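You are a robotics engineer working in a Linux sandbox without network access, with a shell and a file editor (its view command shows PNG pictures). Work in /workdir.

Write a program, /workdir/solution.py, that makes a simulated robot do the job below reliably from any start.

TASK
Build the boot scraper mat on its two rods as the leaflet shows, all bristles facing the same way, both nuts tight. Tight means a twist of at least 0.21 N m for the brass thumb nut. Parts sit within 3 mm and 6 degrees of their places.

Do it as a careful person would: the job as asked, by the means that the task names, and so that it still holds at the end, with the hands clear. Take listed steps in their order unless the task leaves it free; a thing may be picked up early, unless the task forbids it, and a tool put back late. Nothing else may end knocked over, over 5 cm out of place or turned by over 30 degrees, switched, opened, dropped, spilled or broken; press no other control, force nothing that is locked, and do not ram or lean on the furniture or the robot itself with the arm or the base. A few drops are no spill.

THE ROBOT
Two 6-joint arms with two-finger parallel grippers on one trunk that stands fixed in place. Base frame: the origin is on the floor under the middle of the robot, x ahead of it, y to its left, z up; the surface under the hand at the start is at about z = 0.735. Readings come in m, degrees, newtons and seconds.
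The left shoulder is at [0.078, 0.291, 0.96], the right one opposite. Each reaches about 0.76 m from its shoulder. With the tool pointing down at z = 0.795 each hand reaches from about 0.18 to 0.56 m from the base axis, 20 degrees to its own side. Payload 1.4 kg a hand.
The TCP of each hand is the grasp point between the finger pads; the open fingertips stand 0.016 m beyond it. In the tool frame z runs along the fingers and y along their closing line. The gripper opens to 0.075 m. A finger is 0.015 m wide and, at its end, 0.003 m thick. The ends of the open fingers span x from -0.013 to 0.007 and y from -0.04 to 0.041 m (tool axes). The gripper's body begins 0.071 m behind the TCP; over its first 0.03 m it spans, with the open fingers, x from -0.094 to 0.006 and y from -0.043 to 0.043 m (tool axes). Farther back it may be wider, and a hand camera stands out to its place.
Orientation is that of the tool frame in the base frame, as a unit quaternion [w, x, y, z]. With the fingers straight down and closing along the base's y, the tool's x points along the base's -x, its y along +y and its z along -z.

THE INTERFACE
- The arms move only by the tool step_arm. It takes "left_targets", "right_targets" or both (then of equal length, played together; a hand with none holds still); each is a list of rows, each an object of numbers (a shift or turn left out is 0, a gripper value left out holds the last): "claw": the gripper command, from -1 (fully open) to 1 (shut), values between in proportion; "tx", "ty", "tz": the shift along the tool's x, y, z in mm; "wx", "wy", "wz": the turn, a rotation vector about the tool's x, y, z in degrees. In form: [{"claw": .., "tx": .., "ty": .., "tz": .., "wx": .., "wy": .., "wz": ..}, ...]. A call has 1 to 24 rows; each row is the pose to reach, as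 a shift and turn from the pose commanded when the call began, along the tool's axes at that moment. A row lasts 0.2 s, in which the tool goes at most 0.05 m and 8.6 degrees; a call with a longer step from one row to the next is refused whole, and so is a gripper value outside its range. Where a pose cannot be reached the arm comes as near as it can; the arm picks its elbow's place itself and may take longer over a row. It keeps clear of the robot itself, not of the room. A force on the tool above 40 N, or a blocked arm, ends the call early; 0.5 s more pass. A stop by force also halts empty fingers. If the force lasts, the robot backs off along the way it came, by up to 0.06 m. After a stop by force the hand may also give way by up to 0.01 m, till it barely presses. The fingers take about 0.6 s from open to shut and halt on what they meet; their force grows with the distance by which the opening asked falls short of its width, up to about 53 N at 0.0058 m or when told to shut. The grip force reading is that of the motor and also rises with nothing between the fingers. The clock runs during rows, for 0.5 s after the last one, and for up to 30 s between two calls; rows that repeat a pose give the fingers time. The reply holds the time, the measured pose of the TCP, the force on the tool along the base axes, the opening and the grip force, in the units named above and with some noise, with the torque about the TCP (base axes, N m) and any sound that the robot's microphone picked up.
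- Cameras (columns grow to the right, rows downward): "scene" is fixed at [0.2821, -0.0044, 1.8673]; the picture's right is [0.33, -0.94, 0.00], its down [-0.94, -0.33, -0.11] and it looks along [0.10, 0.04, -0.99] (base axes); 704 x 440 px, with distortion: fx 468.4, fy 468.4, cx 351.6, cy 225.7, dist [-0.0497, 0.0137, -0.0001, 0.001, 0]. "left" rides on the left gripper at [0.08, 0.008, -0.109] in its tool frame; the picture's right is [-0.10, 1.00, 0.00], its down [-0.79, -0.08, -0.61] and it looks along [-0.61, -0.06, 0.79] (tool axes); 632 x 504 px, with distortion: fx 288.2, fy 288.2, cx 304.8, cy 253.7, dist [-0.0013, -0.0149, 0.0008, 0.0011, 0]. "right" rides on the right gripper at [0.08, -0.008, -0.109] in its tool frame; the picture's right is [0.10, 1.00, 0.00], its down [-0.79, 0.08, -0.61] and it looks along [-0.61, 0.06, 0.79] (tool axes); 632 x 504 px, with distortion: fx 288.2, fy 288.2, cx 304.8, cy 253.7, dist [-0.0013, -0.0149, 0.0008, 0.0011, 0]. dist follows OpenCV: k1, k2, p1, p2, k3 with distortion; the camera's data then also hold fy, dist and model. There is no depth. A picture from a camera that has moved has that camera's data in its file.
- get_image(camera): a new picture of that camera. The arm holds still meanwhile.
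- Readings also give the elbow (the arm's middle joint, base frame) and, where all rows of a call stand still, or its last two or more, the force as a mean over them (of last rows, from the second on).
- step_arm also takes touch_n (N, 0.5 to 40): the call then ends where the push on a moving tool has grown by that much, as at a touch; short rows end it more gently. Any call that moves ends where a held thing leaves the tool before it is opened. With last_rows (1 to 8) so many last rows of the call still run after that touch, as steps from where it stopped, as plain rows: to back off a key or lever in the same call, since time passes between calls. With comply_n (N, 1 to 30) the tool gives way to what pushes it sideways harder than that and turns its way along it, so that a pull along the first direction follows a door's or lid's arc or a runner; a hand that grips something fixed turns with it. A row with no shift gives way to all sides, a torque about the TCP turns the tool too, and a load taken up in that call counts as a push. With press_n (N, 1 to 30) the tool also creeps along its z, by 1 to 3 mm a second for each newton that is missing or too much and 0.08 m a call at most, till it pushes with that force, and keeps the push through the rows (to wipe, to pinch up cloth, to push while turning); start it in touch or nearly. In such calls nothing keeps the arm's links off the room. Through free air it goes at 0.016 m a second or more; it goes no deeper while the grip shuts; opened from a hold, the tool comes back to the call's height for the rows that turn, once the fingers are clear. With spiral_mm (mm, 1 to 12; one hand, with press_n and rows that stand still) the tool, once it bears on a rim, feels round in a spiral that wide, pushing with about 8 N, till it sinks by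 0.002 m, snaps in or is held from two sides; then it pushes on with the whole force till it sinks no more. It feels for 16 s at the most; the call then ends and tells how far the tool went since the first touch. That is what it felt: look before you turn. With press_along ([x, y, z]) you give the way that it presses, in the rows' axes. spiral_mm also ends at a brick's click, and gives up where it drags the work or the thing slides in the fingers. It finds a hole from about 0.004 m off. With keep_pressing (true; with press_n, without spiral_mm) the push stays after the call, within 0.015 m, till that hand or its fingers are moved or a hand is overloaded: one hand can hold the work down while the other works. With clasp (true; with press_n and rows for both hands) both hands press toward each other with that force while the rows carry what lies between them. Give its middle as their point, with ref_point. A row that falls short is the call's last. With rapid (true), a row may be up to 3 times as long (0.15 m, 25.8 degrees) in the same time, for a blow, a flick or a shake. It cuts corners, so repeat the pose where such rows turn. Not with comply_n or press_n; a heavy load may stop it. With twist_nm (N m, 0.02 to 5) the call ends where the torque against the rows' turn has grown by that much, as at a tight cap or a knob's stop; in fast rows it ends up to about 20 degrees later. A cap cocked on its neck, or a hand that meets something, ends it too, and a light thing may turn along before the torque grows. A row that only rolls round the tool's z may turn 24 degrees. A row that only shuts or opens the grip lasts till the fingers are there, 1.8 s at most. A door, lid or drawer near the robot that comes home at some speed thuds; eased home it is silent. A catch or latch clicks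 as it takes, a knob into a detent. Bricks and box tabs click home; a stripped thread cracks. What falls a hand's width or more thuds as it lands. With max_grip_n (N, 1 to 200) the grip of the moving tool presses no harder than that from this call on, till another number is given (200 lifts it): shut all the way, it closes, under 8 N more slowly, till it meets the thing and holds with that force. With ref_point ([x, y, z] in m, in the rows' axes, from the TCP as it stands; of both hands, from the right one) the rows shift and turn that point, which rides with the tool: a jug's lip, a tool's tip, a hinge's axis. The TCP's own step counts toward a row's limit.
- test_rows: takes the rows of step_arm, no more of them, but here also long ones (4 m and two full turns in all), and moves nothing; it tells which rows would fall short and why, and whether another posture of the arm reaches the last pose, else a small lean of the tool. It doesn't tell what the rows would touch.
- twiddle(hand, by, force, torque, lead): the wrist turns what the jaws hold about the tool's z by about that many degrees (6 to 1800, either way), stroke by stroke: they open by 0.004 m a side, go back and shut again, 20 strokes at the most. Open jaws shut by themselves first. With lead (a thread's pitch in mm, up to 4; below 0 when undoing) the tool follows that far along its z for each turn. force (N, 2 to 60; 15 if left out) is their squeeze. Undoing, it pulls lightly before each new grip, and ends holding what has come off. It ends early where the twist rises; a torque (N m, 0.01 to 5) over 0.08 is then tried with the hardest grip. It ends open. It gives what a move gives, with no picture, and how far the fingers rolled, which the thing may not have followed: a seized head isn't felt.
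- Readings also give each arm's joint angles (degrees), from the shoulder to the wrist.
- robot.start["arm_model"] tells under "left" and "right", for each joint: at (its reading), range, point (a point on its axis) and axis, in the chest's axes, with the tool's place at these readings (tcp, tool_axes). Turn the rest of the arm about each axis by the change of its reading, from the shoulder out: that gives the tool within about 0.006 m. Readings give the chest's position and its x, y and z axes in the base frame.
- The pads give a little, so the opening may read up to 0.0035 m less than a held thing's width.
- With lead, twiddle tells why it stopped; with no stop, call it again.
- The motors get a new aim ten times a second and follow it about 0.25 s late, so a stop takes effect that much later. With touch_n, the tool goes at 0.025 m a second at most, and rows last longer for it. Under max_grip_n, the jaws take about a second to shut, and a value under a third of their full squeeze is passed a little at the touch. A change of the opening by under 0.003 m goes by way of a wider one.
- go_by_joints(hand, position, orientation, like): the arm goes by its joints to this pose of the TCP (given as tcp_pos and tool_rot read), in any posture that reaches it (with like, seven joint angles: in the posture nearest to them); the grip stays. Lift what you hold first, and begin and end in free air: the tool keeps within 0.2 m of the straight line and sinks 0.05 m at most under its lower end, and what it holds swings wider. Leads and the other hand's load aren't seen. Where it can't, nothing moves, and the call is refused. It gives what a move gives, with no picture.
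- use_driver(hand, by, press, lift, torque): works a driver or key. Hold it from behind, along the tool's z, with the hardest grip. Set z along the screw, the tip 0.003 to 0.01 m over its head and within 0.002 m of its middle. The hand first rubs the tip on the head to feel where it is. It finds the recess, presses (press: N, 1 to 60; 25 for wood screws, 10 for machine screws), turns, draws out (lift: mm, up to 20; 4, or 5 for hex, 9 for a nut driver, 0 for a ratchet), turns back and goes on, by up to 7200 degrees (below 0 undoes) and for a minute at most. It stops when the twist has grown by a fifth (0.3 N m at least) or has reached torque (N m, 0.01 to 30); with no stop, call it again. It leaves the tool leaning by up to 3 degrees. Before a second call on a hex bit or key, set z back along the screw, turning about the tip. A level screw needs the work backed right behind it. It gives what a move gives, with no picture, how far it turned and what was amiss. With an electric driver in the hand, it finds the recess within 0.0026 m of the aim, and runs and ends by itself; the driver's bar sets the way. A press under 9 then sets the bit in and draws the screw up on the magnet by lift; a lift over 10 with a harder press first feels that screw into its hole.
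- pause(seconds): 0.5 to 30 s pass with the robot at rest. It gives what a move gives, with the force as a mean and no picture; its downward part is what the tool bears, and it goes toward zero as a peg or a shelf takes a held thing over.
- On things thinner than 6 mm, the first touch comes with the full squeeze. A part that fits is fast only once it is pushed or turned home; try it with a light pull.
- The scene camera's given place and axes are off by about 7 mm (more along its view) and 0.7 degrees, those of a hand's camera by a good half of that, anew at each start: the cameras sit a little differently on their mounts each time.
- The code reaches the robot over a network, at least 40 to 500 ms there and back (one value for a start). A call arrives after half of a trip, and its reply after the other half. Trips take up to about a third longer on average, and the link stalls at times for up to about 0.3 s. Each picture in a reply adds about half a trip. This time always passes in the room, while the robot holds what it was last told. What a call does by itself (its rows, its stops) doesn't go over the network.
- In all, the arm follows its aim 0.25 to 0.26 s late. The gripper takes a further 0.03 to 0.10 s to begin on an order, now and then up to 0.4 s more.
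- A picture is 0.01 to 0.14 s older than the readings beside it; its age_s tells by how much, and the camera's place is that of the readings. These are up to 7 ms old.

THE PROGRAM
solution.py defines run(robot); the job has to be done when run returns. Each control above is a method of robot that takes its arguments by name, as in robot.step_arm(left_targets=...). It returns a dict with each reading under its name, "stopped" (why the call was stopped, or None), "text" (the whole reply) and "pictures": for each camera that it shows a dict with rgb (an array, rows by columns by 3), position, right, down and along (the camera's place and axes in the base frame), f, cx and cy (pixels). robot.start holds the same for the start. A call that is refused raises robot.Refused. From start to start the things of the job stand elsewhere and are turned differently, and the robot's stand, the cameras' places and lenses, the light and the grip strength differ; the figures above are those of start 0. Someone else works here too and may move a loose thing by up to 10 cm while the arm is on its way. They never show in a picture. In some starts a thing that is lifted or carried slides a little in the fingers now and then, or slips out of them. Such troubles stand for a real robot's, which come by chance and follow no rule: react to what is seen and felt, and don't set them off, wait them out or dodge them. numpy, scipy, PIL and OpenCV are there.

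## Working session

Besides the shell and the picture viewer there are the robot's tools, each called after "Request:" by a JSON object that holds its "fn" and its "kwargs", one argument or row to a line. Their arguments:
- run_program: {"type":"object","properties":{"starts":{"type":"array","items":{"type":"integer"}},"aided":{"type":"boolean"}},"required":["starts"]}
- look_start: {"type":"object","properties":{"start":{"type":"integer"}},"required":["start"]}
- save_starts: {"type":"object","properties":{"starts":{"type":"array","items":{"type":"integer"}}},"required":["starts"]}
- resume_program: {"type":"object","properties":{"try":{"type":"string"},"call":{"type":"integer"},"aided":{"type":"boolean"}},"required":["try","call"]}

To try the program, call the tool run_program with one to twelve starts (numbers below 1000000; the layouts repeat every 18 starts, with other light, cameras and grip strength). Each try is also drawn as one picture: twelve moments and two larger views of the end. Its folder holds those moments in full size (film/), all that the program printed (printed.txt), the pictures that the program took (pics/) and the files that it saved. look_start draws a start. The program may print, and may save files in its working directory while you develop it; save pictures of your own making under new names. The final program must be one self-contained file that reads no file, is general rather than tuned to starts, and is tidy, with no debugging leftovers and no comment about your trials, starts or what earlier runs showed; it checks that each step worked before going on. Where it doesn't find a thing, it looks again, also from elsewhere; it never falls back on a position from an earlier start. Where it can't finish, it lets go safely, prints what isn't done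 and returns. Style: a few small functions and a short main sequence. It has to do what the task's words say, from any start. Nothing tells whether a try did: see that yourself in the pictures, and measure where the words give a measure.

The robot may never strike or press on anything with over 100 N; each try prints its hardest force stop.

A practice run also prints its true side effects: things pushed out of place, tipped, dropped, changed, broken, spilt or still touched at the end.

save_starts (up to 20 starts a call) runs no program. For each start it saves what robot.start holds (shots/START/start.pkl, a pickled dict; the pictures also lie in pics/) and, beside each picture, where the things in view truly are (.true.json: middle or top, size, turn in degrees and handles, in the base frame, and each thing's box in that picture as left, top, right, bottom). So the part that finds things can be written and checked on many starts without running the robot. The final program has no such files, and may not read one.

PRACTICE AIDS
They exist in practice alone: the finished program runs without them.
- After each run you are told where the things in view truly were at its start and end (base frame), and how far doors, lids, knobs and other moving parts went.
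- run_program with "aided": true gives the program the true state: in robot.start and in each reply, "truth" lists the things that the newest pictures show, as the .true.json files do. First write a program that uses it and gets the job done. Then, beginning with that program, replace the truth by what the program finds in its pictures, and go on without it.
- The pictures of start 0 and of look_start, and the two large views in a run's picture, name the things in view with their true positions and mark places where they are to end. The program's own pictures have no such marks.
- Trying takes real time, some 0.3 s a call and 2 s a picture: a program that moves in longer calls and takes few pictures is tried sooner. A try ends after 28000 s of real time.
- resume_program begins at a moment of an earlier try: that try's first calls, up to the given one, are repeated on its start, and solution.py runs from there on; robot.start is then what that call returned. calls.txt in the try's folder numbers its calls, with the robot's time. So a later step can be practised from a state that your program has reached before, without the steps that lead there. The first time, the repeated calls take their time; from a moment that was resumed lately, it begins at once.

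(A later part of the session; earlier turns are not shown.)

```bash
cd /workdir && cat src/c_model.py src/d_parts.py src/e_arm.py
```

```text
# ---------------------------------------------------------------- where an arm truly is

Sighting = namedtuple('Sighting', 'read camera slopes misses')

OFFSETS, FLEX, MOUNT, STAND = (slice(k, k + 6) for k in range(0, 24, 6))
USUAL_FLEX = np.array([0, 0.08, -0.05, 0.33, 0.5, 0])
JOINT_PLAY = np.array([0.08, 0.1, 0.1, 0.12, 0.12, 0.15])


def read_pose(reply, name):
    pose = shift(*reply[name + '_tcp_pos'])
    pose[:3, :3] = Rotation.from_quat(np.roll(reply[name + '_tool_rot'], -1)).as_matrix()
    return pose


class Model:
    """Tells an arm's true poses from its readings, and learns that from sightings of the fixture.

    Its terms are the joints' offsets, their flex under gravity, the camera's mount and the fixture's stand."""

    def __init__(self, name, start):
        self.side = 1 if name == 'left' else -1
        self.foot = shift(0.06, 0.3 * self.side, 0.96)
        self.lens = self.given_lens = inv(read_pose(start, name)) @ given_pose(start['pictures'][name])
        self.home = solve_joints(inv(self.foot) @ read_pose(start, name))
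        self.fixture = shift(0.45, 0, BOARD_LEVEL)
        self.terms, self.sightings = np.zeros(24), []
        self.prior = np.diag([1, 1, 1, 2, 2.5, 3.5] + [0.01, 0.06, 0.12, 0.25, 0.5, 0.5] + [0.0] * 12)
        self.prior[MOUNT, MOUNT], self.prior[STAND, STAND] = doubt(0.003, 0.006, 0.35, 0.35), doubt(0.03, 0.002, 0.05, 1)
        self.spread = self.prior
        self.place_robot()

    def place_robot(self):
        """Works out the arm's foot and the robot's base in the fixture's frame; at home, the tool is where it is read."""
        self.stand = inv(self.fixture @ to_pose(self.terms[STAND])) @ self.foot
        slip = self.tool(self.home + self.error(self.home)) - self.tool(self.home)
        self.base = shift(*slip[:3, 3]) @ self.stand @ inv(self.foot)

    @property
    def mount(self):
        """The camera in the tool's frame."""
        return self.lens @ to_pose(self.terms[MOUNT])

    def error(self, joints, terms=None):
        """How far the true joint angles lie from the read ones."""
        terms = self.terms if terms is None else terms
        return terms[..., OFFSETS] + (terms[..., FLEX] + USUAL_FLEX) * gravity_torques(joints)

    def reading(self, joints):
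        return joints - self.error(joints - self.error(joints))

    def tool(self, joints):
        return self.stand @ link_frames(joints)[-1]

    def solve(self, tool):
        return solve_joints(inv(self.stand) @ tool)

    def room(self, joints):
        """How many degrees the joints are from the nearest end of their range."""
        read = (joints - self.terms[OFFSETS]) * [-self.side, 1, 1, 1, self.side, -self.side] + READ_ZERO
        return np.nan_to_num(np.minimum(read - READ_RANGE[0], READ_RANGE[1] - read).min(-1), nan=-99)

    def camera(self, read, terms):
        stand = inv(self.fixture @ to_pose(terms[..., STAND])) @ self.foot
        return stand @ link_frames(read + self.error(read, terms))[-1] @ self.lens @ to_pose(terms[..., MOUNT])

    def expect(self, read):
        """The camera's pose, and how far the fixture may seem off from there: in all, and by the joints' play."""
        poses = self.camera(read, self.terms + np.vstack([np.zeros(24), 1e-3 * np.eye(24)]))
        slopes = to_step(poses[0] @ inv(poses[1:])).T / 1e-3
        play = np.hstack([slopes[:, OFFSETS] * JOINT_PLAY, slopes[:, MOUNT] @ doubt(2e-4, 2e-4, 0.03, 0.03)])
        return poses[0], widened(slopes @ self.spread, play), play

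    def learn(self, read, camera, fit):
        """Adds a sighting, given the fit of the fixture as seen from camera."""
        blur = fit.slopes @ self.expect(read)[2]
        weight = inv(np.linalg.cholesky(np.eye(6) + blur @ blur.T))
        self.sightings.append(Sighting(read, inv(fit.pose) @ camera, weight @ fit.slopes, weight @ fit.misses))
        del self.sightings[7:-24]
        self.adjust()

    def learn_mount(self, pictures):
        """Finds how the camera sits from where the open fingers show in its pictures."""
        views = [View(picture, self.lens, np.full(3, 140.0)) for picture in pictures]
        spread = to_step(self.lens @ to_pose(1e-3 * self.prior[MOUNT, MOUNT].T) @ inv(self.lens)).T / 1e-3
        fit = locate(views, finger_edges(FULL_OPENING), np.eye(4), spread, (8, 5, 3, 2), 4)
        DEBUG('mount', round(fit.support, 2), (to_step(inv(self.lens) @ inv(fit.pose) @ self.lens) * 1e3)[:3].round(1), (self.terms[MOUNT] * 1e3)[:3].round(1))
        if fit.support > 0.65:
            self.lens, self.terms[MOUNT] = inv(fit.pose) @ self.lens, 0
            about_tips = inv(self.lens) @ to_pose(1e-3 * doubt(0.0006, 0.0006, 0.35, 0.35)) @ self.lens
            self.prior[MOUNT, MOUNT] = to_step(about_tips).T / 1e-3
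            self.adjust()

    def adjust(self):
        """Solves the terms anew from all sightings."""
        seen = Sighting(*map(np.array, zip(*self.sightings)))
        for _ in range(4):
            terms = self.terms + np.vstack([np.zeros(24), 1e-4 * np.eye(24)])
            drift = seen.camera @ inv(self.camera(seen.read, terms[:, None]))
            misses = seen.misses + (seen.slopes @ to_step(drift)[..., None])[..., 0]
            misses = (misses / np.sqrt(1 + (misses[0] ** 2).sum(1, keepdims=True) / 25)).reshape(25, -1)
            system = np.vstack([(misses[1:] - misses[0]).T / 1e-4, inv(self.prior)])
            self.terms = self.terms - np.linalg.lstsq(system, np.r_[misses[0], inv(self.prior) @ self.terms], rcond=None)[0]
        self.spread = inv(np.linalg.qr(system, 'r'))
        self.place_robot()


# ---------------------------------------------------------------- the parts

Kind = namedtuple('Kind', 'name count shape height width long waist bite sink caught release')

HOLE = 0.0045
SLAT = Kind('slat', 3, [BASE] + [Round((0, y, 0.0174), HOLE, 0, '') for y in (ROD_Y, -ROD_Y)], 0.018, 0.036, True, 0.011, 0.008, 0.016, 0.007, 0.025)
BAR = Kind('bristle bar', 3, [Box((0.0047, 0, 0.011), (0.0133, 0.1346, 0.0109), 'light'),
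                              Box((-0.018, 0, 0.0108), (0.0094, 0.1313, 0.0085), 'coir')]
           + [Round((0, y, 0.0219), HOLE, 0, '') for y in (ROD_Y, -ROD_Y)], 0.022, 0.046, True, 0.012, 0.009, 0.018, 0.007, 0.029)
SPACER = Kind('spacer', 8, [Round((0, 0, 0.0078), 0.01175, 0.0074, 'black'), Round((0, 0, 0.0155), HOLE, 0, '')],
              0.016, 0.024, False, 0.0095, 0.007, 0.012, 0.006, 0.04)
WASHER = Kind('washer', 2, [Round((0, 0, 0.001), 0.01175, 0.001, 'any'), Round((0, 0, 0.002), 0.0043, 0, '')],
              0.002, 0.024, False, 0.001, 0.006, 0.007, 0.004, 0.04)
NUT = Kind('nut', 2, [Round((0, 0, 0.0096), 0.0145, 0.005, 'brass'), Round((0, 0, 0.0023), 0.008, 0.0023, 'brass'),
                      Round((0, 0, 0.015), 0.0038, 0, '')], 0.015, 0.0295, False, 0.01, 0.0065, 0.012, 0.002, 0.046)
KINDS = (BAR, SLAT, SPACER, NUT, WASHER)
TOPPLE = shift(z=SPACER.width / 2) @ turn(1, 90) @ shift(z=-SPACER.height / 2)
CRADLE = [BASE] + RAILS + STOPS


class Part:
    """A part, with its pose: the origin is under its middle, a long part lies along y, bristles to -x."""

    def __init__(self, kind, pose):
        self.kind, self.pose, self.placed = kind, pose, False

    def blocks(self):
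        return blocks_of(self.kind.shape, self.pose)

    def holes(self, pose=None):
        """The lower mouths of its holes, as it is or in that pose."""
        return place(self.pose if pose is None else pose, np.array([(0, ROD_Y, 0), (0, -ROD_Y, 0)]) * self.kind.long)

    def at_rods(self):
        return (norm(abs(self.holes()[:, :2]) - (0, ROD_Y), axis=1) < 0.012).all()

    def toppled(self):
        return self.pose[2, 2] < 0.7

    def off_peg(self):
        return self.kind is WASHER and self.pose[2, 3] < PEG_TOP / 2

    def fallen(self):
        return self.toppled() or self.off_peg()

    def overlaps(self, others):
        taken = blocks_of(CRADLE) + [block for other in others for block in other.blocks()]
        return gap_to_blocks(place_balls(self.pose, self.balls()), taken) < -0.45 * min(self.kind.height, 0.012)

    def balls(self):
        """Balls that fill it, in its own frame."""
        if self.kind.long:
            middle = 0.018 - self.kind.width / 2
            return np.vstack([beads((middle + x, -0.125, self.kind.height / 2), (middle + x, 0.125, self.kind.height / 2),
                                    self.kind.height / 2, 14) for x in np.array([-0.5, 0.5]) * (self.kind.width - self.kind.height)])
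        radius = min(self.kind.height / 2, 0.006)
        rim = place(turn(2, np.arange(0, 360, 45)), np.array([[self.kind.width / 2 - radius, 0, self.kind.height / 2]]))[:, 0]
        return np.c_[rim, np.full(8, radius)]


def ground_under(point):
    """The height of what lies under a point: a peg, the board or the table; in front, they end together."""
    if min(norm(point[:2] - peg.middle[:2]) for peg in PEGS) < 0.008:
        return PEG_TOP
    x, y = point[:2] - BOARD.middle[:2]
    return 0.0 if x < BOARD.half[0] and abs(y) < BOARD.half[1] else TABLE_Z


def on_peg(pose):
    return bool(ground_under(pose[:3, 3]) == PEG_TOP)


def resting(kind, pose, bias=0.0):
    """The pose with which a part lies at that place; a long one may tip over the board's edge, the sooner for bias."""
    level = shift(*pose[:2, 3]) @ turn(2, heading(pose))
    if not kind.long:
        return shift(z=ground_under(pose[:3, 3])) @ level
    middle, half = kind.shape[0][:2]
    sole = np.array(list(product(np.linspace(-half[0], half[0], 5), np.linspace(-half[1], half[1], 28), [0])))
    ground = [ground_under(point) for point in place(level @ shift(middle[0]), sole)]
    height, across, along = linprog([1, bias, 0], -np.c_[np.ones(len(sole)), sole[:, :2]], np.negative(ground), bounds=(None, None)).x
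    return level @ shift(middle[0], 0, height) @ turn(1, -np.degrees(across)) @ turn(0, np.degrees(along)) @ shift(-middle[0])


def fit_lying(views, kind, guess):
    """Fits a part that lies within about a centimetre of the guess."""
    if not kind.long:
        return locate(views, kind.shape, guess, doubt(0.003, 0.0005, 0.5, 0), (4, 2), 4)
    rough, fine = np.diag([0.008, 0.008, 0.003, 1.5, 3, 3]), np.diag([0.004, 0.004, 0.001, 0.7, 2, 2])
    fits = []
    for attempt, bias in enumerate((-0.006, 0.006, 0.006, -0.006, 0, 0)):
        if attempt < 2 or max(fit.support for fit in fits) < 0.7:
            pose = search(blind(views, attempt % 2), kind.shape, resting(kind, guess, bias), rough, (5, 3, 2), 0.2 * attempt, 150)
            fits.append(refine(views, kind.shape, resting(kind, pose, bias), fine, pose))
    return best_fit(fits)


def best_views(views, kind, pose, count):
    """The views that show most of a part."""
    def worth(view):
        edge, pixel = view.edges(kind.shape, pose)
        return (edge.weight / pixel).sum() * (1 + unit(view.eye - pose[:3, 3])[2])
    return sorted(views, key=worth, reverse=True)[:count]


def candidates(views, kind, count):
    """Fits of a part at the places where one may lie, the likeliest first."""
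    yaws = np.arange(0, 360 if kind is BAR else 180, 5) if kind.long else [0]
    shape = [kind.shape[0]._replace(colour='steel')] if kind is WASHER else kind.shape
    guesses = [shift(*peg.middle) for peg in PEGS if kind is WASHER]
    for guess in guesses + likely_places(top_view(views), shape, yaws, count + (4 if kind.long else 12)):
        guess = resting(kind, guess)
        near = best_views(views, kind, guess, 4)
        fit = fit_lying(near, kind, guess)
        if kind is SPACER and fit.support < 0.7 and fit.contrast > 0.3:
            fit = best_fit([fit] + [locate(near, shape, guess @ turn(2, yaw) @ TOPPLE, np.diag([0.0005, 0.003, 0.003, 12, 0.5, 0.5]), (4, 2), 2)
                                    for yaw in range(0, 180, 30)])
        yield fit


def find_parts(views, kind, count, known):
    """Finds up to count parts of a kind that lie about, apart from the known parts.

    A fit has to be borne out better for a part that has fallen, and less well for a washer on its peg."""
    margins, parts = {}, []
    for fit in candidates(views, kind, count):
        DEBUG(kind.name, round(fit.merit, 2), round(fit.contrast, 2), round(fit.support, 2), round(fit.weakest, 2), fit.shown.round(), STEP(fit.pose))
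        new = Part(kind, fit.pose)
        margin = min(fit.support, fit.weakest + 0.17) - (0.66 if new.fallen() else 0.5 if kind is WASHER else 0.55)
        if margin > 0 and fit.contrast > 0.1 and fit.shown.sum() > 20:
            margins[new], parts = margin, []
            for part in sorted(margins, key=margins.get, reverse=True):
                if len(parts) < count and not part.overlaps(known + parts):
                    parts.append(part)
            if len(parts) == count and (kind is WASHER or margins[parts[-1]] > 0.15):
                break
    return parts


# ---------------------------------------------------------------- moving an arm

ROW_KEYS = ('tx', 'ty', 'tz', 'wx', 'wy', 'wz')
FRICTION = np.array([0.2, 0.4, 0.48, 0.35, 0.4, 0.27])
NOTHING = np.zeros((0, 4))


def paced(waypoints, metres, degrees):
    """Joint angles along a path, so close that the tool goes and turns no more than given between them."""
    rows = []
    for start, end in zip(waypoints, waypoints[1:]):
        fine = np.linspace(start, end, 41)
        tools = link_frames(fine)[-1]
        steps = to_step(inv(tools[:-1]) @ tools[1:])
        cost = np.max([norm(steps[:, :3], axis=1) / metres, norm(steps[:, 3:], axis=1) / degrees,
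                       abs(np.diff(fine, axis=0)).max(1) / (1.3 * degrees)], axis=0) + 1e-9
        cost = np.r_[0, np.cumsum(cost)]
        shares = np.interp(np.linspace(0, cost[-1], int(cost[-1]) + 2)[1:], cost, np.linspace(0, 1, 41))
        rows.extend(start + np.outer(shares, end - start))
    return np.array(rows)


def between(start, end, count):
    """Poses on the straight way from start to end."""
    return start @ to_pose(np.outer(np.linspace(0, 1, count), to_step(inv(start) @ end)))


class Arm:
    """One arm. Joint angles are true ones, apart from those named read and aim."""

    def __init__(self, robot, name):
        self.robot, self.name, self.model = robot, name, Model(name, robot.start)
        self.other = self.white = self.view = self.load = self.hold = self.width = None
        self.claw, self.sag, self.adrift = -1.0, np.zeros(6), False
        self.note(robot.start)
        self.aim = self.read

    def note(self, reply):
        self.read = solve_joints(inv(self.model.foot) @ read_pose(reply, self.name))
        self.opening = reply[self.name + '_grip_width']
        self.reply = reply
        if self.load:
            self.load.pose = self.tool @ self.hold

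    @property
    def joints(self):
        return self.read + self.model.error(self.read)

    @property
    def tool(self):
        return self.model.tool(self.joints)

    def balls(self, joints=None, opening=None, cargo=None):
        """The balls that fill the links, and those that fill the hand with its cargo."""
        frames = [self.model.stand @ frame for frame in link_frames(self.joints if joints is None else joints)]
        hand = hand_balls(self.opening if opening is None else opening)
        hand = hand if cargo is None else np.vstack([hand, cargo])
        links = np.concatenate([place_balls(frames[k], balls) for k, balls in LINK_BALLS.items()], -2)
        return links, place_balls(frames[-1], hand)

    def cargo(self):
        """The balls of what it holds, in the tool's frame."""
        return place_balls(self.hold, self.load.balls()) if self.load else NOTHING

    def send(self, aims, **options):
        """Plays rows, given as joint angles to be read; tells why the arm stopped early, if it did."""
        for first in range(0, len(aims), 24):
            batch = aims[first:first + 24]
            steps = to_step(inv(link_frames(self.aim)[-1]) @ link_frames(batch)[-1]) * [1000, 1000, 1000, 1, 1, 1]
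            rows = [dict(zip(ROW_KEYS, step), claw=self.claw) for step in steps.tolist()]
            try:
                reply = self.robot.step_arm(**{self.name + '_targets': rows}, **options)
            except self.robot.Refused as refusal:
                raise Failed(f'a move was refused: {refusal}') from refusal
            self.note(reply)
            self.other.note(reply)
            stopped = reply['stopped'] or ('a row fell short' if 'out of reach' in reply['text'] else None)
            self.aim, self.adrift = (self.read, True) if stopped else (batch[-1], self.adrift)
            TRACE(self, batch, options, reply)
            if self.load and self.opening < self.width - 0.008:
                part, self.load = self.load, None
                raise (Failed if part.at_rods() else Lost)(f'a {part.kind.name} slipped out of the {self.name} hand')
            if stopped:
                return stopped
        return None

    def anchor(self):
        """After a stop, the robot's command is known only roughly; this sets it to the pose that is read."""
        if self.adrift:
            position, orientation, joints = (list(self.reply[self.name + key]) for key in ('_tcp_pos', '_tool_rot', '_joint angles'))
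            with suppress(self.robot.Refused):
                reply = self.robot.go_by_joints(hand=self.name, position=position, orientation=orientation, like=joints)
                self.aim, self.adrift = self.read, False
                self.note(reply)
                DEBUG('anchor', self.name, (self.read - self.aim).round(2), reply['stopped'])

    def follow(self, waypoints, metres=0.035, degrees=6.5, **options):
        """Goes by the joints through the waypoints, aiming ahead of each joint by the angle that its friction takes."""
        waypoints = np.atleast_2d(waypoints)
        if np.isnan(waypoints).any():
            raise Failed(f'the {self.name} arm does not reach that far')
        reads = np.vstack([self.read, paced([self.read, *self.model.reading(waypoints)], metres, degrees)])
        if abs(reads[-1] - reads[-2]).max() > 1.5:
            reads = np.vstack([reads[:-1], reads[-2] + np.outer([0.6, 0.9, 1], reads[-1] - reads[-2])])
        aims, behind = [self.aim], self.read
        for read in reads[1:]:
            behind = np.clip(behind, read - 0.08, read + 0.08)
            aims.append(read + self.sag + FRICTION * (read - behind) / 0.08)
        return self.send(paced(aims, 0.048, 8.3), **options)

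    def settle(self, waypoints, within=0.0015, **options):
        """Goes to a place in free air and corrects until the fingers are within that distance of it."""
        goal = np.atleast_2d(waypoints)[-1]
        spots = np.vstack([np.zeros((1, 4)), self.cargo()])[:, :3]
        for _ in range(8):
            stopped = self.follow(waypoints, **options)
            if stopped:
                return stopped
            self.sag, waypoints = self.sag + (0.3 if self.load and self.load.kind.long else 0.1) * (goal - self.joints), goal
            miss = (place(self.tool, spots) - place(self.model.tool(goal), spots)) * [1, 1, 0.5]
            DEBUG('   settle', (abs(miss).max(0) * [1e3, 1e3, 2e3]).round(1), (self.joints - goal).round(2))
            if norm(miss, axis=1).max() < within:
                break
        return None

    def way_to(self, tool, start=None):
        """The joint angles along the straight way to a tool pose."""
        start = self.tool if start is None else start
        return self.model.solve(between(start, tool, int(norm((tool - start)[:3, 3]) / 0.015) + 3)[1:])

    def open(self, opening, **options):
        self.claw = float(np.clip(1 - 2 * opening / FULL_OPENING, -1, 1))
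        self.send(np.array([self.aim]), **options)
```

```bash
cd /workdir && cat src/f_cell.py src/g_survey.py
```

```text
# ---------------------------------------------------------------- the cell: both arms and what stands round them

Shot = namedtuple('Shot', 'arm picture read opening other_read other_opening')

FIXTURE = [BOARD] + CRADLE + RODS
FURNITURE = [Box((0, 0, TABLE_Z - 0.2), (1, 1.5, 0.2), ''), Box((0.455, 0, 0), (0.3, 1.5, 0.05), ''),
             Box((0.475, 0, 0), (0.3, 1.5, 0.26), '')]
ROBOT = [Box((0.047, 0, 0.83), (0.123, 0.46, 0.033), ''), Box((-0.04, 0, 1.0), (0.08, 0.07, 1.0), '')]
ROBOT_BALLS = np.array([[0.06, y, 0.925, 0.055] for y in (0.3, -0.3)])
PARKED = np.array([35, -25, 15, 75, 0, 0])


def stack_to(height, margin=0.0):
    """The room that the stack takes up to that height."""
    return Box((-0.005, 0, height / 2), (0.023 + margin, 0.135 + margin, height / 2), '')


def thinned(count, most):
    """Some ranks below count: all of the first ones, ever fewer of the later ones."""
    return np.unique(np.geomspace(1, count, most).astype(int)) - 1 if count else []


def connect(start, goal, advance, somewhere):
    """A free path, found by growing two trees toward random places and toward each other; or None."""
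    def grow(tree, target):
        path = min(tree, key=lambda path: norm(path[-1] - target))
        tree.append(path + [advance(path[-1], target)])
        return tree[-1]

    trees = [[start]], [[goal]]
    for k in range(400):
        one = grow(trees[k % 2], somewhere()) if k else [start]
        two = grow(trees[1 - k % 2], one[-1])
        if (one[-1] == two[-1]).all():
            return (one + two[-2::-1])[::-1 if k % 2 else 1]
    return None


def shortened(path, advance):
    """The path with its corners cut where that is free."""
    for _ in range(40 * (len(path) > 2)):
        first, last = np.sort(RNG.choice(len(path) - 1, 2, replace=len(path) < 3))
        start, end = (path[k] + np.clip(RNG.uniform(-0.5, 1.5), 0, 1) * (path[k + 1] - path[k]) for k in (first, last))
        if first < last and (advance(start, end) == end).all():
            path = path[:first + 1] + [start, end] + path[last + 1:]
            path = [point for point, before in zip(path, [np.inf] + path) if norm(point - before) > 1e-6]


class Cell:
    def __init__(self, robot):
        self.robot, self.parts, self.mishaps = robot, [], 0
        self.arms = left, right = Arm(robot, 'left'), Arm(robot, 'right')
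        left.other, right.other = right, left
        self.keep_out = [Box((0, 0, 0), (1.5, 1.5, ROD_TOP + 0.02), '')]

    def loose(self, kind):
        return [part for part in self.parts if part.kind is kind and not part.placed]

    def lying(self, kind):
        return [part for part in self.loose(kind) if not (part.at_rods() or self.holder(part))]

    def ready(self, kind):
        return [part for part in self.lying(kind) if not part.fallen()]

    def holder(self, part):
        return next((arm for arm in self.arms if arm.load is part), None)

    def part_blocks(self, *without):
        return [block for part in self.parts if part not in without and not self.holder(part) for block in part.blocks()]

    def gaps(self, arm, joints, opening=None, cargo=None, without=(), alone=False):
        """For each set of joint angles, the least distance from the arm and its cargo to anything else."""
        links, hand = arm.balls(joints, opening, arm.cargo() if cargo is None else cargo)
        room = blocks_of(FIXTURE + PEGS + FURNITURE) + blocks_of(ROBOT, arm.model.base) + self.part_blocks(*without)
        whole = np.concatenate([links, hand], -2)
        as_read = place_balls(arm.model.foot @ link_frames(joints - arm.model.terms[OFFSETS])[-1], HAND_BODY)
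        own = np.min([gap_to_balls(hand, links[:, :7]), gap_to_balls(hand, place_balls(arm.model.base, ROBOT_BALLS)),
                      gap_to_blocks(as_read, blocks_of(ROBOT))], axis=0)
        gaps = np.min([gap_to_blocks(whole, room), gap_to_blocks(hand, blocks_of(self.keep_out)), own - 0.005], axis=0)
        if not alone:
            gaps = np.minimum(gaps, gap_to_balls(whole, np.vstack(arm.other.balls(cargo=arm.other.cargo()))) - 0.012)
        ahead = place(inv(arm.model.stand), links[:, -1, :3])
        folded = (ahead[:, :2] * np.c_[np.cos(np.radians(joints[:, 0])), np.sin(np.radians(joints[:, 0]))]).sum(1) < 0.08
        return np.where(folded, -1, gaps)

    def route(self, arm, goal, margin=0.018, **options):
        """Waypoints by which the arm gets to the goal clear of everything, or None."""
        ends = np.array([arm.joints, goal])
        end_gaps = self.gaps(arm, ends, **options)

        def advance(start, end):
            joints = np.linspace(start, end, int(abs(end - start).max() / 2.5) + 2)
            relaxed = (end_gaps - 0.001 + 0.0008 * abs(joints[:, None] - ends).max(2)).min(1)
            blocked = (self.gaps(arm, joints, **options) < np.minimum(margin, relaxed))[1:]
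            return joints[max(blocked.argmax() - 1, 0)] if blocked.any() else end

        def somewhere():
            nodes = ends[0] + np.clip(RNG.uniform(-0.3, 1.3, (50, 1)), 0, 1) * (ends[1] - ends[0]) + RNG.normal(0, RNG.uniform(5, 40), (50, 6))
            return nodes[(arm.model.room(nodes) > 4).argmax()]

        path = connect(*ends, advance, somewhere) if arm.model.room(goal) > 0 and end_gaps[1] > 0 else None
        return None if path is None else shortened(path, advance)[1:]

    def travel(self, arm, goal, settle=False, **options):
        """Takes the arm to the goal, parking the other one if that is in the way."""
        path = self.route(arm, goal, **options) if self.gaps(arm, goal[None], **options) >= self.gaps(
            arm, goal[None], alone=True, **options).clip(max=0.012) else None
        if path is None and not arm.other.load:
            self.park(arm.other)
            path = self.route(arm, goal, **options)
        if path is None:
            raise Failed(f'no free way for the {arm.name} arm')
        self.drive(arm, path, settle)

    def drive(self, arm, path, settle=False):
        arm.anchor()
        arm.sag = np.zeros(6)
        stopped = arm.settle(path, 0.003) if settle else arm.follow(path)
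        if stopped:
            raise Failed(f'the {arm.name} arm was stopped: {stopped}')

    def make_room(self, arm, joints):
        """Parks the other arm if it would be near the arm at any of these joint angles."""
        if gap_to_balls(np.concatenate(arm.balls(joints, cargo=arm.cargo()), -2), np.vstack(arm.other.balls())).min() < 0.03:
            self.park(arm.other)

    def park(self, arm):
        goal = PARKED * [arm.model.side, 1, 1, 1, 1, 1]
        path = self.route(arm, goal) if abs(arm.joints - goal).max() > 8 else None
        if path is not None:
            self.drive(arm, path)

    # ------------------------------------------------------------ looking

    def landmarks(self):
        return FIXTURE + [body._replace(middle=part.pose[:3, 3] + body.middle)
                          for part in self.parts if part.placed for body in part.kind.shape if body.half]

    def screens(self, *without):
        """What may hide a part from a camera, apart from the arms."""
        return blocks_of(CRADLE + RODS) + [block for part in self.parts if part not in without for block in part.blocks()]

    def snap(self, arm):
        """A view from the arm's camera, posed as the arm's model expects it."""
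        picture = self.robot.get_image(camera=arm.name)['pictures'][arm.name]
        read = solve_joints(inv(arm.model.foot) @ given_pose(picture) @ inv(arm.model.given_lens))
        arm.view = self.view_of(Shot(arm, picture, read, arm.opening, arm.other.read, arm.other.opening))
        return arm.view

    def view_of(self, shot):
        arm, other = shot.arm, shot.arm.other
        own = np.vstack(arm.balls(shot.read + arm.model.error(shot.read), shot.opening))
        others = np.vstack(other.balls(shot.other_read + other.model.error(shot.other_read), shot.other_opening)) + [0, 0, 0, 0.0005]
        pose, spread, _ = arm.model.expect(shot.read)
        view = View(shot.picture, pose, arm.white, np.vstack([own, others]), blocks_of(ROBOT, arm.model.base))
        return view.but(spread=spread, shot=shot)

    def fix(self, view, learn=True):
        """The view with its camera's pose corrected by the fixture's edges in it."""
        arm = view.shot.arm
        screened = view.behind([block for part in self.parts if not part.placed for block in part.blocks()]).but(spread=EXACT)
        widths, attempts = ((8, 5, 3, 2), 10) if len(arm.model.sightings) < 5 else ((3, 2), 2)
        fit = locate([screened], self.landmarks(), np.eye(4), view.spread, widths, attempts)
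        if fit.support < 0.55 and fit.shown[0] > 30:
            fit = best_fit([fit, locate([screened], self.landmarks(), np.eye(4), 3 * view.spread, (8, 5, 3, 2), 4)])
        DEBUG('fix', arm.name, round(fit.support, 2), round(fit.contrast, 2), fit.shown.round(), STEP(fit.pose), 'sd', (norm(fit.spread, axis=1) * MM).round(1))
        SHOW('fix', [screened], self.landmarks(), fit.pose) if fit.support < 0.6 else None
        if fit.support > 0.6 and learn:
            arm.model.learn(view.shot.read, view.pose, fit)
            view = self.view_of(view.shot).but(pose=view.pose)
        if fit.support > 0.4:
            return view.corrected(fit, 0.0003 if fit.support > 0.5 else 0.0008)
        return view.but(spread=2 * view.spread)

    def look(self, arm):
        return self.fix(self.snap(arm))

    def viewpoints(self, arm, target, near, far):
        """Joint angles that bring the target into the open half of the picture, and the cameras' poses there."""
        count = 8000
        tools = pointing(RNG.uniform(-120, 120, count), RNG.uniform(-30, 70, count)) @ turn(2, RNG.uniform(-100, 100, count))
        spots = unit(RNG.uniform((-0.45, -0.55, 1), (0.45, -0.25, 1), (count, 3))) * RNG.uniform(near, far, (count, 1))
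        tools[:, :3, 3] = target - (tools[:, :3, :3] @ place(arm.model.mount, spots)[..., None])[..., 0]
        joints = arm.model.solve(tools)
        usable = arm.model.room(joints) > 7
        return joints[usable], tools[usable] @ arm.model.mount

    def first_free(self, arm, joints, merits, margin):
        """The best of the joint angles that are clear of everything, or None."""
        ranked = joints[np.argsort(-merits)[:900]]
        for first in range(0, len(ranked), 100):
            free = ranked[first:first + 100][self.gaps(arm, ranked[first:first + 100]) > margin]
            if len(free):
                return free[0]
        return None

    def look_down(self, arm, target, near=0.3, far=0.48):
        """Yields a view of the target, if one can be had: from steeply above, in a posture unlike the earlier ones."""
        joints, cameras = self.viewpoints(arm, target, near, far)
        earlier = np.array([sighting.read for sighting in arm.model.sightings] + [arm.read])
        merits = unit(cameras[:, :3, 3] - target)[:, 2] + 0.003 * norm(joints[:, None] - earlier, axis=2).min(1).clip(max=60)
        goal = self.first_free(arm, joints, merits - 0.001 * norm(joints - arm.joints, axis=1), 0.025)
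        if goal is not None:
            with suppress(Failed):
                self.travel(arm, goal)
                yield self.look(arm)


# ---------------------------------------------------------------- getting to know the place

SURVEY_TARGETS = ((0, 0, 0.05), (-0.15, 0.12, 0), (0.06, 0.1, 0), (0, -0.05, 0.1), (-0.05, 0.33, 0), (-0.04, 0.48, 0))


def find_fixture(cell, arm):
    """Looks for the base slat in its cradle, and gives the arm's model its first sighting."""
    home, found = arm.joints, []
    for swing in (0, -15, 20, -30, 40):
        arm.follow(home + [swing * arm.model.side, 0, 0, 0, 0, 0])
        view = cell.snap(arm)
        spread, view.spread = view.spread, EXACT
        for guess, attempts in zip(likely_places(top_view([view]), CRADLE, np.arange(-12, 13, 3), 3), (20, 4, 4)):
            fit = locate([view], FIXTURE, guess, spread, (14, 8, 4, 2), attempts, narrowed(spread, doubt(0.008, 0.014, 10, 4)))
            DEBUG('fixture', arm.name, round(fit.support, 2), round(fit.contrast, 2), fit.shown.round(), STEP(fit.pose))
            found.append((fit.merit * min(fit.shown[0] / 150, 1), fit, view))
            if found[-1][0] > 0.45:
                break
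        merit, fit, view = max(found, key=lambda entry: entry[0], default=(0, None, None))
        if merit > 0.45:
            break
    if merit < 0.3:
        raise Failed('the base slat with its rods was not found')
    SHOW('first', [view], FIXTURE, fit.pose)
    arm.model.fixture = arm.model.fixture @ shift(*fit.pose[:2, 3])
    arm.model.learn(view.shot.read, view.pose, fit)
    arm.white = view.corrected(fit, 0).board_colour()
    return view


def survey(cell):
    """Views of the whole board and the table beside it, from both hands."""
    for arm in cell.arms:
        cell.park(arm.other)
        for x, y, z in SURVEY_TARGETS:
            yield from cell.look_down(arm, np.array([x, y * arm.model.side, z]))


def calibrate(cell):
    """Lifts the hands, learns where both arms truly are, and gives the views taken meanwhile."""
    for arm in cell.arms:
        arm.follow(arm.joints + [0, -10, 0, 0, 0, 0])
    shots = [find_fixture(cell, arm).shot for arm in cell.arms]
    while min(len(arm.model.sightings) for arm in cell.arms) < 4:
        if len(shots) > 30:
            raise Failed('the cameras do not see the base slat well enough')
        shots += [view.shot for view in survey(cell)] or shots
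    for arm in cell.arms:
        arm.model.learn_mount([shot.picture for shot in shots if shot.arm is arm])
    cell.keep_out = []
    return [cell.fix(cell.view_of(shot), learn=False) for shot in shots[-14:]]


def take_stock(cell, views):
    """Replaces the loose parts by those that the views show."""
    views = list(views)
    cell.parts = [part for part in cell.parts if part.at_rods() or cell.holder(part)]
    for kind in KINDS:
        missing = kind.count - sum(part.kind is kind for part in cell.parts)
        if missing:
            cell.parts += find_parts([view.behind(cell.screens()) for view in views], kind, missing, cell.parts)
    DEBUG('stock', [(kind.name, len(cell.loose(kind))) for kind in KINDS]); VIEWS('stock', views)
```

```bash
cd /workdir && cat src/a_debug.py; sed -n 1,32p src/b_view.py
```

```text
import pickle, time, os
np.set_printoptions(suppress=True, linewidth=220, precision=4, legacy='1.25')
LOGF = open('debug.txt', 'w') if __name__ != 'dev' else None
SENDS = open('sends.pkl', 'wb') if __name__ != 'dev' else None
STATE = dict(t=0, n=0, calls=0, t0=time.time())
MM = np.array([1e3, 1e3, 1e3, 1, 1, 1])
def STEP(pose): return (to_step(pose) * MM).round(1)
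def DEBUG(*a):
    if LOGF is not None or STATE.get('loud'): print('[%d %.0fs c%.0f]' % (STATE['calls'], STATE['t'], time.process_time()), *a, file=LOGF, flush=True)
def TRACE(arm, batch, options, reply):
    if LOGF is None: return
    STATE['t'] = reply['t']
    extra = [l for l in reply['text'].split('\n') if not l.startswith(('t:', 'left_', 'right_', 'chest', 'left joints allow', 'right joints allow'))]
    DEBUG('   send', arm.name[0], len(batch), options or '', 'err', ((link_frames(arm.read)[-1] - link_frames(batch[-1])[-1])[:3, 3] * 1e3).round(1),
          'F', reply[arm.name + '_contact_force'], 'M', reply[arm.name + '_moment'], 'w', arm.opening, reply['stopped'] or '', *extra)
    pickle.dump((STATE['calls'], arm.name, np.array(batch), arm.read, arm.joints, options, {k: v for k, v in reply.items() if k not in ('pictures', 'truth')}, arm.load and arm.load.kind.name), SENDS); SENDS.flush()
def SHOW(tag, views, shape, pose, zoom=None):
    if LOGF is None: return
    STATE['n'] += 1; ims = []
    for view in views:
        k = 1.5 if zoom is None else 4
        im = cv2.resize(view.picture['rgb'], None, fx=k, fy=k, interpolation=cv2.INTER_CUBIC)
        for u, v in (view.project(place(pose, view.edges(shape, pose)[0].points)) + .5) * k - .5:
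            cv2.circle(im, (int(round(u * 16)), int(round(v * 16))), 14 if zoom is None or zoom < .1 else 30, (0, 255, 0), -1, cv2.LINE_AA, 4)
        if zoom is not None:
            u, v = np.clip(view.project(pose[:3, 3]) * k, 0, im.shape[1::-1]).astype(int); r = int(np.clip(zoom * k * 288 / norm(view.eye - pose[:3, 3]), 20, 1200))
            im = cv2.warpAffine(im, np.array([[1., 0, r - u], [0, 1, r - v]]), (2 * r, 2 * r))
            im = cv2.resize(im, (600, 600), interpolation=cv2.INTER_AREA)
        ims.append(im[::-1, ::-1, ::-1])
    name = 'v%03d_%d_%s.jpg' % (STATE['n'], STATE['calls'], tag); cv2.imwrite(name, np.hstack(ims)); DEBUG('   show', name)
def DUMP(name, data):
    if LOGF is not None: pickle.dump(data, open(name + '.pkl', 'wb'))
def VIEWS(tag, views, *more):
    DUMP('w%d_%s' % (STATE['calls'], tag), ([(v.picture, v.pose, v.white, v.balls, v.blocks, v.spread) for v in views], *more))
class COUNTED:
    def __init__(self, robot): self.robot, self.start, self.Refused = robot, robot.start, robot.Refused
    def __getattr__(self, name):
        def call(**k):
            STATE['calls'] += 1
            return getattr(self.robot, name)(**k)
        return call
def CHECKPOINT(cell, tag=''):
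    if LOGF is None: return
    cell.arms[0].send(np.array([cell.arms[0].aim]))
    DEBUG('CHECKPOINT', STATE['calls'], tag)
    DUMP('state%d' % STATE['calls'], dict(calls=STATE['calls'], cell={k: v for k, v in cell.__dict__.items() if k not in ('robot', 'parts', 'arms')},
        models=[arm.model.__dict__ | {'sightings': [tuple(s) for s in arm.model.sightings]} for arm in cell.arms],
        arms=[{k: v for k, v in a.__dict__.items() if k not in ('robot', 'model', 'other', 'load', 'reply', 'view')} for a in cell.arms],
        pictures={a.name: a.view.picture for a in cell.arms}, loads=[cell.parts.index(a.load) if a.load else None for a in cell.arms],
        parts=[p.__dict__ | {'kind': p.kind.name} for p in cell.parts]))
def RESTORE(robot, path):
    state = pickle.load(open(path, 'rb')); now = robot.start
    robot.start = pickle.load(open('/workdir/shots/0/start.pkl', 'rb'))
    cell = Cell(robot); robot.start = now
    cell.__dict__.update(state['cell']); STATE['calls'] = state['calls']
    for p in state['parts']:
        part = Part(next(k for k in KINDS if k.name == p['kind']), p['pose']); part.__dict__.update({k: v for k, v in p.items() if k != 'kind'}); cell.parts.append(part)
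    for arm, model, data, load in zip(cell.arms, state['models'], state['arms'], state['loads']):
        arm.model.__dict__.update(model); arm.model.sightings = [Sighting(*s) for s in model['sightings']]
        arm.__dict__.update(data); arm.load = None if load is None else cell.parts[load]
        if LOGF is not None: arm.note(now)
        arm.view = View(state['pictures'][arm.name], np.eye(4), arm.white)
    return cell


# ---------------------------------------------------------------- pictures

EDGE_NOISE = 0.8
EXACT = np.zeros((6, 6))


def ramp(value, low, high):
    """0 at low, 1 at high."""
    return np.clip((value - low) / (high - low), 0, 1)


def colour_maps(rgb, white):
    """How much each pixel looks like each material, judged against the board's colour.

    Black has no upper end, so that a black thing stands out in shadow too."""
    tone = np.log((rgb + 3) / (white + 3)).astype(np.float32)
    light, red, yellow = tone[..., 1], tone[..., 0] - tone[..., 1], tone[..., 1] - tone[..., 2]
    wood, golden = ramp(red, 0.12, 0.2) * ramp(red, 0.75, 0.6), yellow - red
    maps = {'board': ramp(red, 0.17, 0.09) * ramp(light, -0.75, -0.3) * ramp(yellow, -0.12, -0.03) * ramp(yellow, 0.25, 0.13),
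            'dark': wood * ramp(golden, 0.05, -0.04) * ramp(light, -0.25, -0.5),
            'light': wood * ramp(golden, -0.04, 0.03) * ramp(golden, 0.25, 0.15) * ramp(light, -1.4, -1.0),
            'coir': wood * ramp(golden, 0.12, 0.22) * ramp(golden, 0.7, 0.5),
            'brass': ramp(golden, 0.4, 0.6),
            'steel': ramp(yellow, 0, -0.12),
            'black': np.maximum(-light - 1.5 * np.maximum(red - 0.1, 0), -0.2)}
    return {colour: image.astype(np.float16) for colour, image in maps.items()}


def given_pose(picture):
    pose = shift(*picture['position'])
```

```bash
cd /workdir && cat src/h_pick.py
```

```text
# ---------------------------------------------------------------- picking up and putting down

Grasp = namedtuple('Grasp', 'merit arm part grip opening')

PAD_REAR = np.array([(0.007, 0, 0.016), (0.007, 0, -0.02)])
PAD_FRONT = np.array([(0.007, 0, 0.016), (-0.004, 0, 0.016), (-0.02, 0, 0), (-0.039, 0, -0.02)])
ABOVE, HOVER = 0.075, 0.035
YAWS = np.arange(-180, 180, 10)
BACK = shift(z=-0.055)
GENTLE, HARD = 12, 200


def pinch(kind, lean):
    """The tool in the frame of a part that it holds from above, by the part's waist."""
    tool = pointing(0, lean)
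    edges = [place(tool, edge) for edge in (PAD_REAR, PAD_FRONT)]
    height = edges[1][:, 2].min() + kind.bite
    rear, front = (np.interp(height, edge[:, 2], edge[:, 0]) for edge in edges)
    return shift(-rear - min((front - rear) / 2, 0.009), 0, kind.waist - height) @ tool


def raised(tools, height):
    """Tool poses taken off a part: straight up, or along the fingers where the hand leans back."""
    poses = np.array(tools)
    poses[..., :3, 3] += height * np.where(poses[..., 2:3, 0] > 0.15, -poses[..., :3, 2], [0, 0, 1])
    return poses


def top_grips(part, leans=(-28, -15, 0, 15, 25, 36, 44), tilts=(0, 9, -9, 16, -16)):
    """Tool poses, in the part's frame, for taking it from above: a long one beside its middle, a round one from any
    side, and if need be with one finger higher than the other."""
    kind = part.kind
    if kind.long:
        return np.array([shift(0.018 - kind.width / 2, y) @ turn(2, yaw) @ pinch(kind, lean)
                         for y in (-0.1, -0.08, -0.06, 0.06, 0.08, 0.1) for yaw in (90, -90) for lean in (-15, 0, 15, 30)])
    if part.off_peg():
        kind, tilts = kind._replace(bite=kind.waist), [0]
    return np.vstack([turn(2, YAWS) @ shift(z=kind.waist + max(0.00037 * abs(tilt) - 0.002, 0)) @ turn(0, tilt)
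                      @ shift(z=-kind.waist) @ pinch(kind, lean) for lean in leans for tilt in tilts])


def reach_merit(cell, arm, tools, heights, **options):
    """For each tool pose, raised by each of the heights: the least gap, capped by the joints' room; below 0 if out of reach."""
    merits = np.full(len(tools), 0.06)
    for height in heights:
        joints = arm.model.solve(raised(tools, height))
        room = arm.model.room(joints)
        merits[room < 5] = -1
        alive = merits > 0
        if alive.any():
            gaps = cell.gaps(arm, joints[alive], alone=True, **options)
            merits[alive] = np.minimum(merits[alive], np.minimum(gaps, room[alive] / 2000))
    return merits


def rate_grips(cell, arm, part, grips):
    """The grasps of a lying part that the arm can make with these grips, the best first; after mishaps chance has a say."""
    grasps, tools = [], part.pose @ grips
    costs = (0.004 * np.maximum(tools[:, 2, 0], 0) + 0.008 * abs(tools[:, 2, 1]) + 0.008 * abs(tools[:, 2, 0]) * part.off_peg()
             + RNG.uniform(0, 0.001 * min(cell.mishaps, 3), len(grips)))
    for play, penalty in ((0.018, 0), (0.01, 0.003)):
        opening = part.kind.width + play
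        merits = reach_merit(cell, arm, tools, (0.005, 0.025, 0.05, ABOVE), opening=opening, cargo=NOTHING, without=[part])
        grasps += [Grasp(min(merit, 0.007) + 0.1 * merit - penalty - cost, arm, part, grip, opening)
                   for merit, cost, grip in zip(merits, costs, grips) if merit > 0.002]
        if len(grasps) > 3:
            break
    return sorted(grasps, key=lambda grasp: -grasp.merit)


def all_grasps(cell, parts, **options):
    grasps = [grasp for arm, part in product(cell.arms, parts) for grasp in rate_grips(cell, arm, part, top_grips(part, **options))]
    return sorted(grasps, key=lambda grasp: -grasp.merit)


def seeming_pose(cell, arm, part):
    """Where a lying part seems to be from the arm that hovers over it."""
    view = cell.snap(arm).behind(cell.screens(part)).but(spread=EXACT)
    VIEWS('lying', [view], part.kind.name, part.pose)
    shape = part.kind.shape + [PEGS[0]._replace(middle=(0, 0, -PEG_TOP / 2))] * on_peg(part.pose)
    spread = (np.diag([0.002, 0.002, 0.0015, 0.7, 1, 0.7]) if part.kind.long else
              doubt(0.0018, 0.0015, 3 if part.toppled() else 0.7, 0))
    fit = locate([view], shape, part.pose, spread, (5, 3, 2), 4)
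    if fit.support < 0.65 or fit.weakest < 0.5:
        fit = best_fit([fit, locate([view], shape, part.pose, spread @ doubt(2, 1.5, 1, 1), (8, 5, 3, 2), 6)])
    DEBUG('lying', part.kind.name, round(fit.contrast, 2), round(fit.support, 2), round(fit.weakest, 2), fit.shown, STEP(inv(part.pose) @ fit.pose))
    SHOW('lying', [view], shape, fit.pose, 0.15 if part.kind.long else 0.04)
    if fit.shown[0] < 8:
        return part.pose
    if fit.support < 0.5 or fit.weakest < 0.4 or fit.contrast < 0.1 or norm((fit.pose - part.pose)[:3, 3]) > 0.011:
        raise Lost(f'a {part.kind.name} is not where it was')
    return fit.pose


def close_on(arm, part, width, gently=False):
    """Shuts the fingers on a part and tells whether they hold it."""
    for force in (GENTLE, HARD) if gently else (HARD,):
        arm.open(0, max_grip_n=force)
        DEBUG('closed', part.kind.name, arm.opening, arm.reply[arm.name + '_grasp_force'])
    if not width - 0.006 < arm.opening < width + 0.003:
        return False
    arm.load, arm.hold, arm.width = part, inv(arm.tool) @ part.pose, arm.opening
    return True


def withdraw(arm, opening, step=BACK):
    """Lets go and moves the hand away by a step along its own axes."""
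    arm.load, arm.sag = None, np.zeros(6)
    arm.open(opening, max_grip_n=HARD)
    arm.follow(arm.way_to(arm.tool @ step), metres=0.012)


def upward(arm, height=ABOVE):
    """The step, along the tool's axes, that lifts the hand."""
    return inv(arm.tool) @ raised(arm.tool, height)


def pick(cell, grasp):
    _, arm, part, grip, opening = grasp
    DEBUG('pick', arm.name, part.kind.name, round(grasp.merit * 1e3, 1), STEP(part.pose), 'tool z', (part.pose @ grip)[:3, 2].round(2), opening)
    arm.open(opening)
    above = arm.model.solve(raised(part.pose @ grip, ABOVE))
    cell.make_room(arm, np.array([above, arm.model.solve(part.pose @ grip)]))
    cell.travel(arm, above)
    arm.settle(arm.way_to(raised(part.pose @ grip, HOVER)), 0.003)
    part.pose = seeming_pose(cell, arm, part)
    tool = shift(z=-0.001) @ part.pose @ grip
    stopped = arm.settle(arm.way_to(tool), 0.002, metres=0.01)
    if part.off_peg() and not stopped:
        arm.follow(arm.way_to(shift(z=-0.003) @ tool))
    DEBUG('at grasp', STEP(inv(part.pose @ grip) @ arm.tool), 'dz', ((arm.tool - part.pose @ grip)[2, 3] * 1e3).round(1))
    if stopped or not close_on(arm, part, part.kind.width, gently=abs(tool[2, 1]) > 0.1):
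        withdraw(arm, opening, upward(arm))
        raise Lost(f'a {part.kind.name} was not grasped')
    arm.hold = shift(y=-(arm.hold @ grip)[1, 3]) @ arm.hold
    arm.follow(arm.way_to(arm.tool @ upward(arm)), metres=0.015)


def parted(kind, grip):
    """How far the fingers open to let go of a part on the board."""
    return kind.height + 0.008 if abs(grip[2, 1]) > 0.7 else kind.width + 0.018


def clear_places(cell, part):
    """Poses on the board at which a part lies clear of everything, the handiest first; a washer belongs on a peg."""
    if part.kind is WASHER:
        poses = np.vstack([shift(*peg.middle[:2], PEG_TOP) @ turn(2, YAWS) for peg in PEGS])
        return poses[gap_to_blocks(place_balls(poses, part.balls()), cell.screens(part)) > 0.004]
    count = 12000 if part.kind.long else 4000
    poses = turn(2, RNG.uniform(-180, 180, count))
    poses[:, :2, 3] = RNG.uniform((-0.2, -0.4), (0.12, 0.4), (count, 2))
    balls = place_balls(poses, part.balls())
    on_board = (abs(balls[..., :2] - BOARD.middle[:2]) < np.subtract(BOARD.half[:2], 0.018)).all((1, 2))
    gaps = gap_to_blocks(balls, cell.screens(part) + blocks_of(PEGS + [stack_to(ROD_TOP, 0.035)]))
    costs = norm(poses[:, :2, 3] - (-0.11, 0), axis=1) - 5 * np.minimum(gaps, 0.04) + (gaps < 0.015)
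    return poses[[k for k in np.argsort(costs) if on_board[k] and gaps[k] > 0.007][:600]]


def free_spots(cell, arm, part, grip):
    """The clear places at which the arm can put a part down with this grip."""
    poses = clear_places(cell, part)
    for tool, heights in ((grip, (0.006, 0.03, ABOVE)), (grip @ BACK, [0.006])):
        if len(poses):
            poses = poses[reach_merit(cell, arm, poses @ tool, heights, opening=parted(part.kind, grip), cargo=NOTHING, without=[part]) > 0.004]
    return poses


def lower(cell, arm, tool):
    above = arm.model.solve(raised(tool, ABOVE))
    cell.make_room(arm, np.array([above, arm.model.solve(tool)]))
    cell.travel(arm, above)
    if arm.settle(arm.way_to(raised(tool, 0.02)), 0.003):
        raise Failed(f'the {arm.name} arm was stopped on its way down')
    arm.follow(arm.way_to(shift(z=-0.003) @ tool), metres=0.007)


def put_down(cell, arm, pose):
    """Brings the part in the arm's hand to that pose, on the board or on a peg, and lets go."""
    part, tool = arm.load, pose @ inv(arm.hold)
    if on_peg(pose):
        thread(cell, arm, pose, heading(pose))
        cell.park(arm.other)
    else:
        lower(cell, arm, tool)
    DEBUG('put down', STEP(pose), STEP(inv(pose) @ part.pose))
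    part.pose, arm.load = resting(part.kind, part.pose), None
    withdraw(arm, parted(part.kind, tool), BACK if abs(tool[2, 1]) > 0.7 else upward(arm))


def set_aside(cell, arm):
    """Lays what the arm holds on a free spot; a long part that is held from the front goes down on its far edge."""
    tilt = shift(0.018) @ turn(1, 40 * (abs(arm.hold[1, 2]) > 0.7)) @ shift(-0.018)
    spots = free_spots(cell, arm, arm.load, tilt @ inv(arm.hold))
    if not len(spots):
        raise Failed(f'there is no room for the {arm.load.kind.name} on the board')
    put_down(cell, arm, spots[0] @ tilt)


def empty_hands(cell):
    for arm in cell.arms:
        if arm.load:
            set_aside(cell, arm)


def stand_up(cell, part):
    """Takes a spacer that lies on its side, and sets it down rocked so far that it falls onto its end."""
    middle = np.array([0, 0, SPACER.height / 2, 1])
    for first, second in ((44, -15), (-15, 44), (36, -15), (-15, 36), (25, -28)):
        grips = inv(TOPPLE) @ turn(2, [0, 180]) @ pinch(SPACER._replace(waist=SPACER.width / 2), first)
        for grasp in sorted((grasp for arm in cell.arms for grasp in rate_grips(cell, arm, part, grips)), key=lambda grasp: -grasp.merit):
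            rocked = shift(z=0.0135) @ pointing(0, second) @ shift(*-(inv(grasp.grip) @ middle)[:3])
            for spot in free_spots(cell, grasp.arm, part, rocked)[:1]:
                pick(cell, grasp)
                grasp.arm.hold = inv(rocked)
                put_down(cell, grasp.arm, spot)
                return True
    return False


def relocate(cell, parts, suits=bool):
    """Moves one of the parts to a free spot that suits and tells which; None if there is no way to."""
    grasps = all_grasps(cell, parts)
    for grasp in grasps[:1] + [grasps[k] for k in RNG.permutation(len(grasps))[:5]]:
        spots = free_spots(cell, grasp.arm, grasp.part, grasp.grip)
        for rank in thinned(len(spots), 15):
            if suits(Part(grasp.part.kind, spots[rank])):
                pick(cell, grasp)
                put_down(cell, grasp.arm, spots[rank])
                return grasp.part
    return None


def rescue_small_parts(cell):
    """Moves away the small parts that the finished stack would shut in."""
    def can_take(part, **options):
        cell.keep_out = [stack_to(ROD_TOP)]
        grasps = all_grasps(cell, [part], **options)
        cell.keep_out = []
        return grasps and grasps[0].merit > 0.005

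    empty_hands(cell)
    shut_in = [part for part in cell.ready(SPACER) + cell.ready(NUT) if (abs(part.pose[:2, 3]) < (0.13, 0.2)).all() and not can_take(part)]
    while moved := relocate(cell, shut_in, lambda moved: can_take(moved, leans=[36], tilts=[0])):
        shut_in.remove(moved)
```

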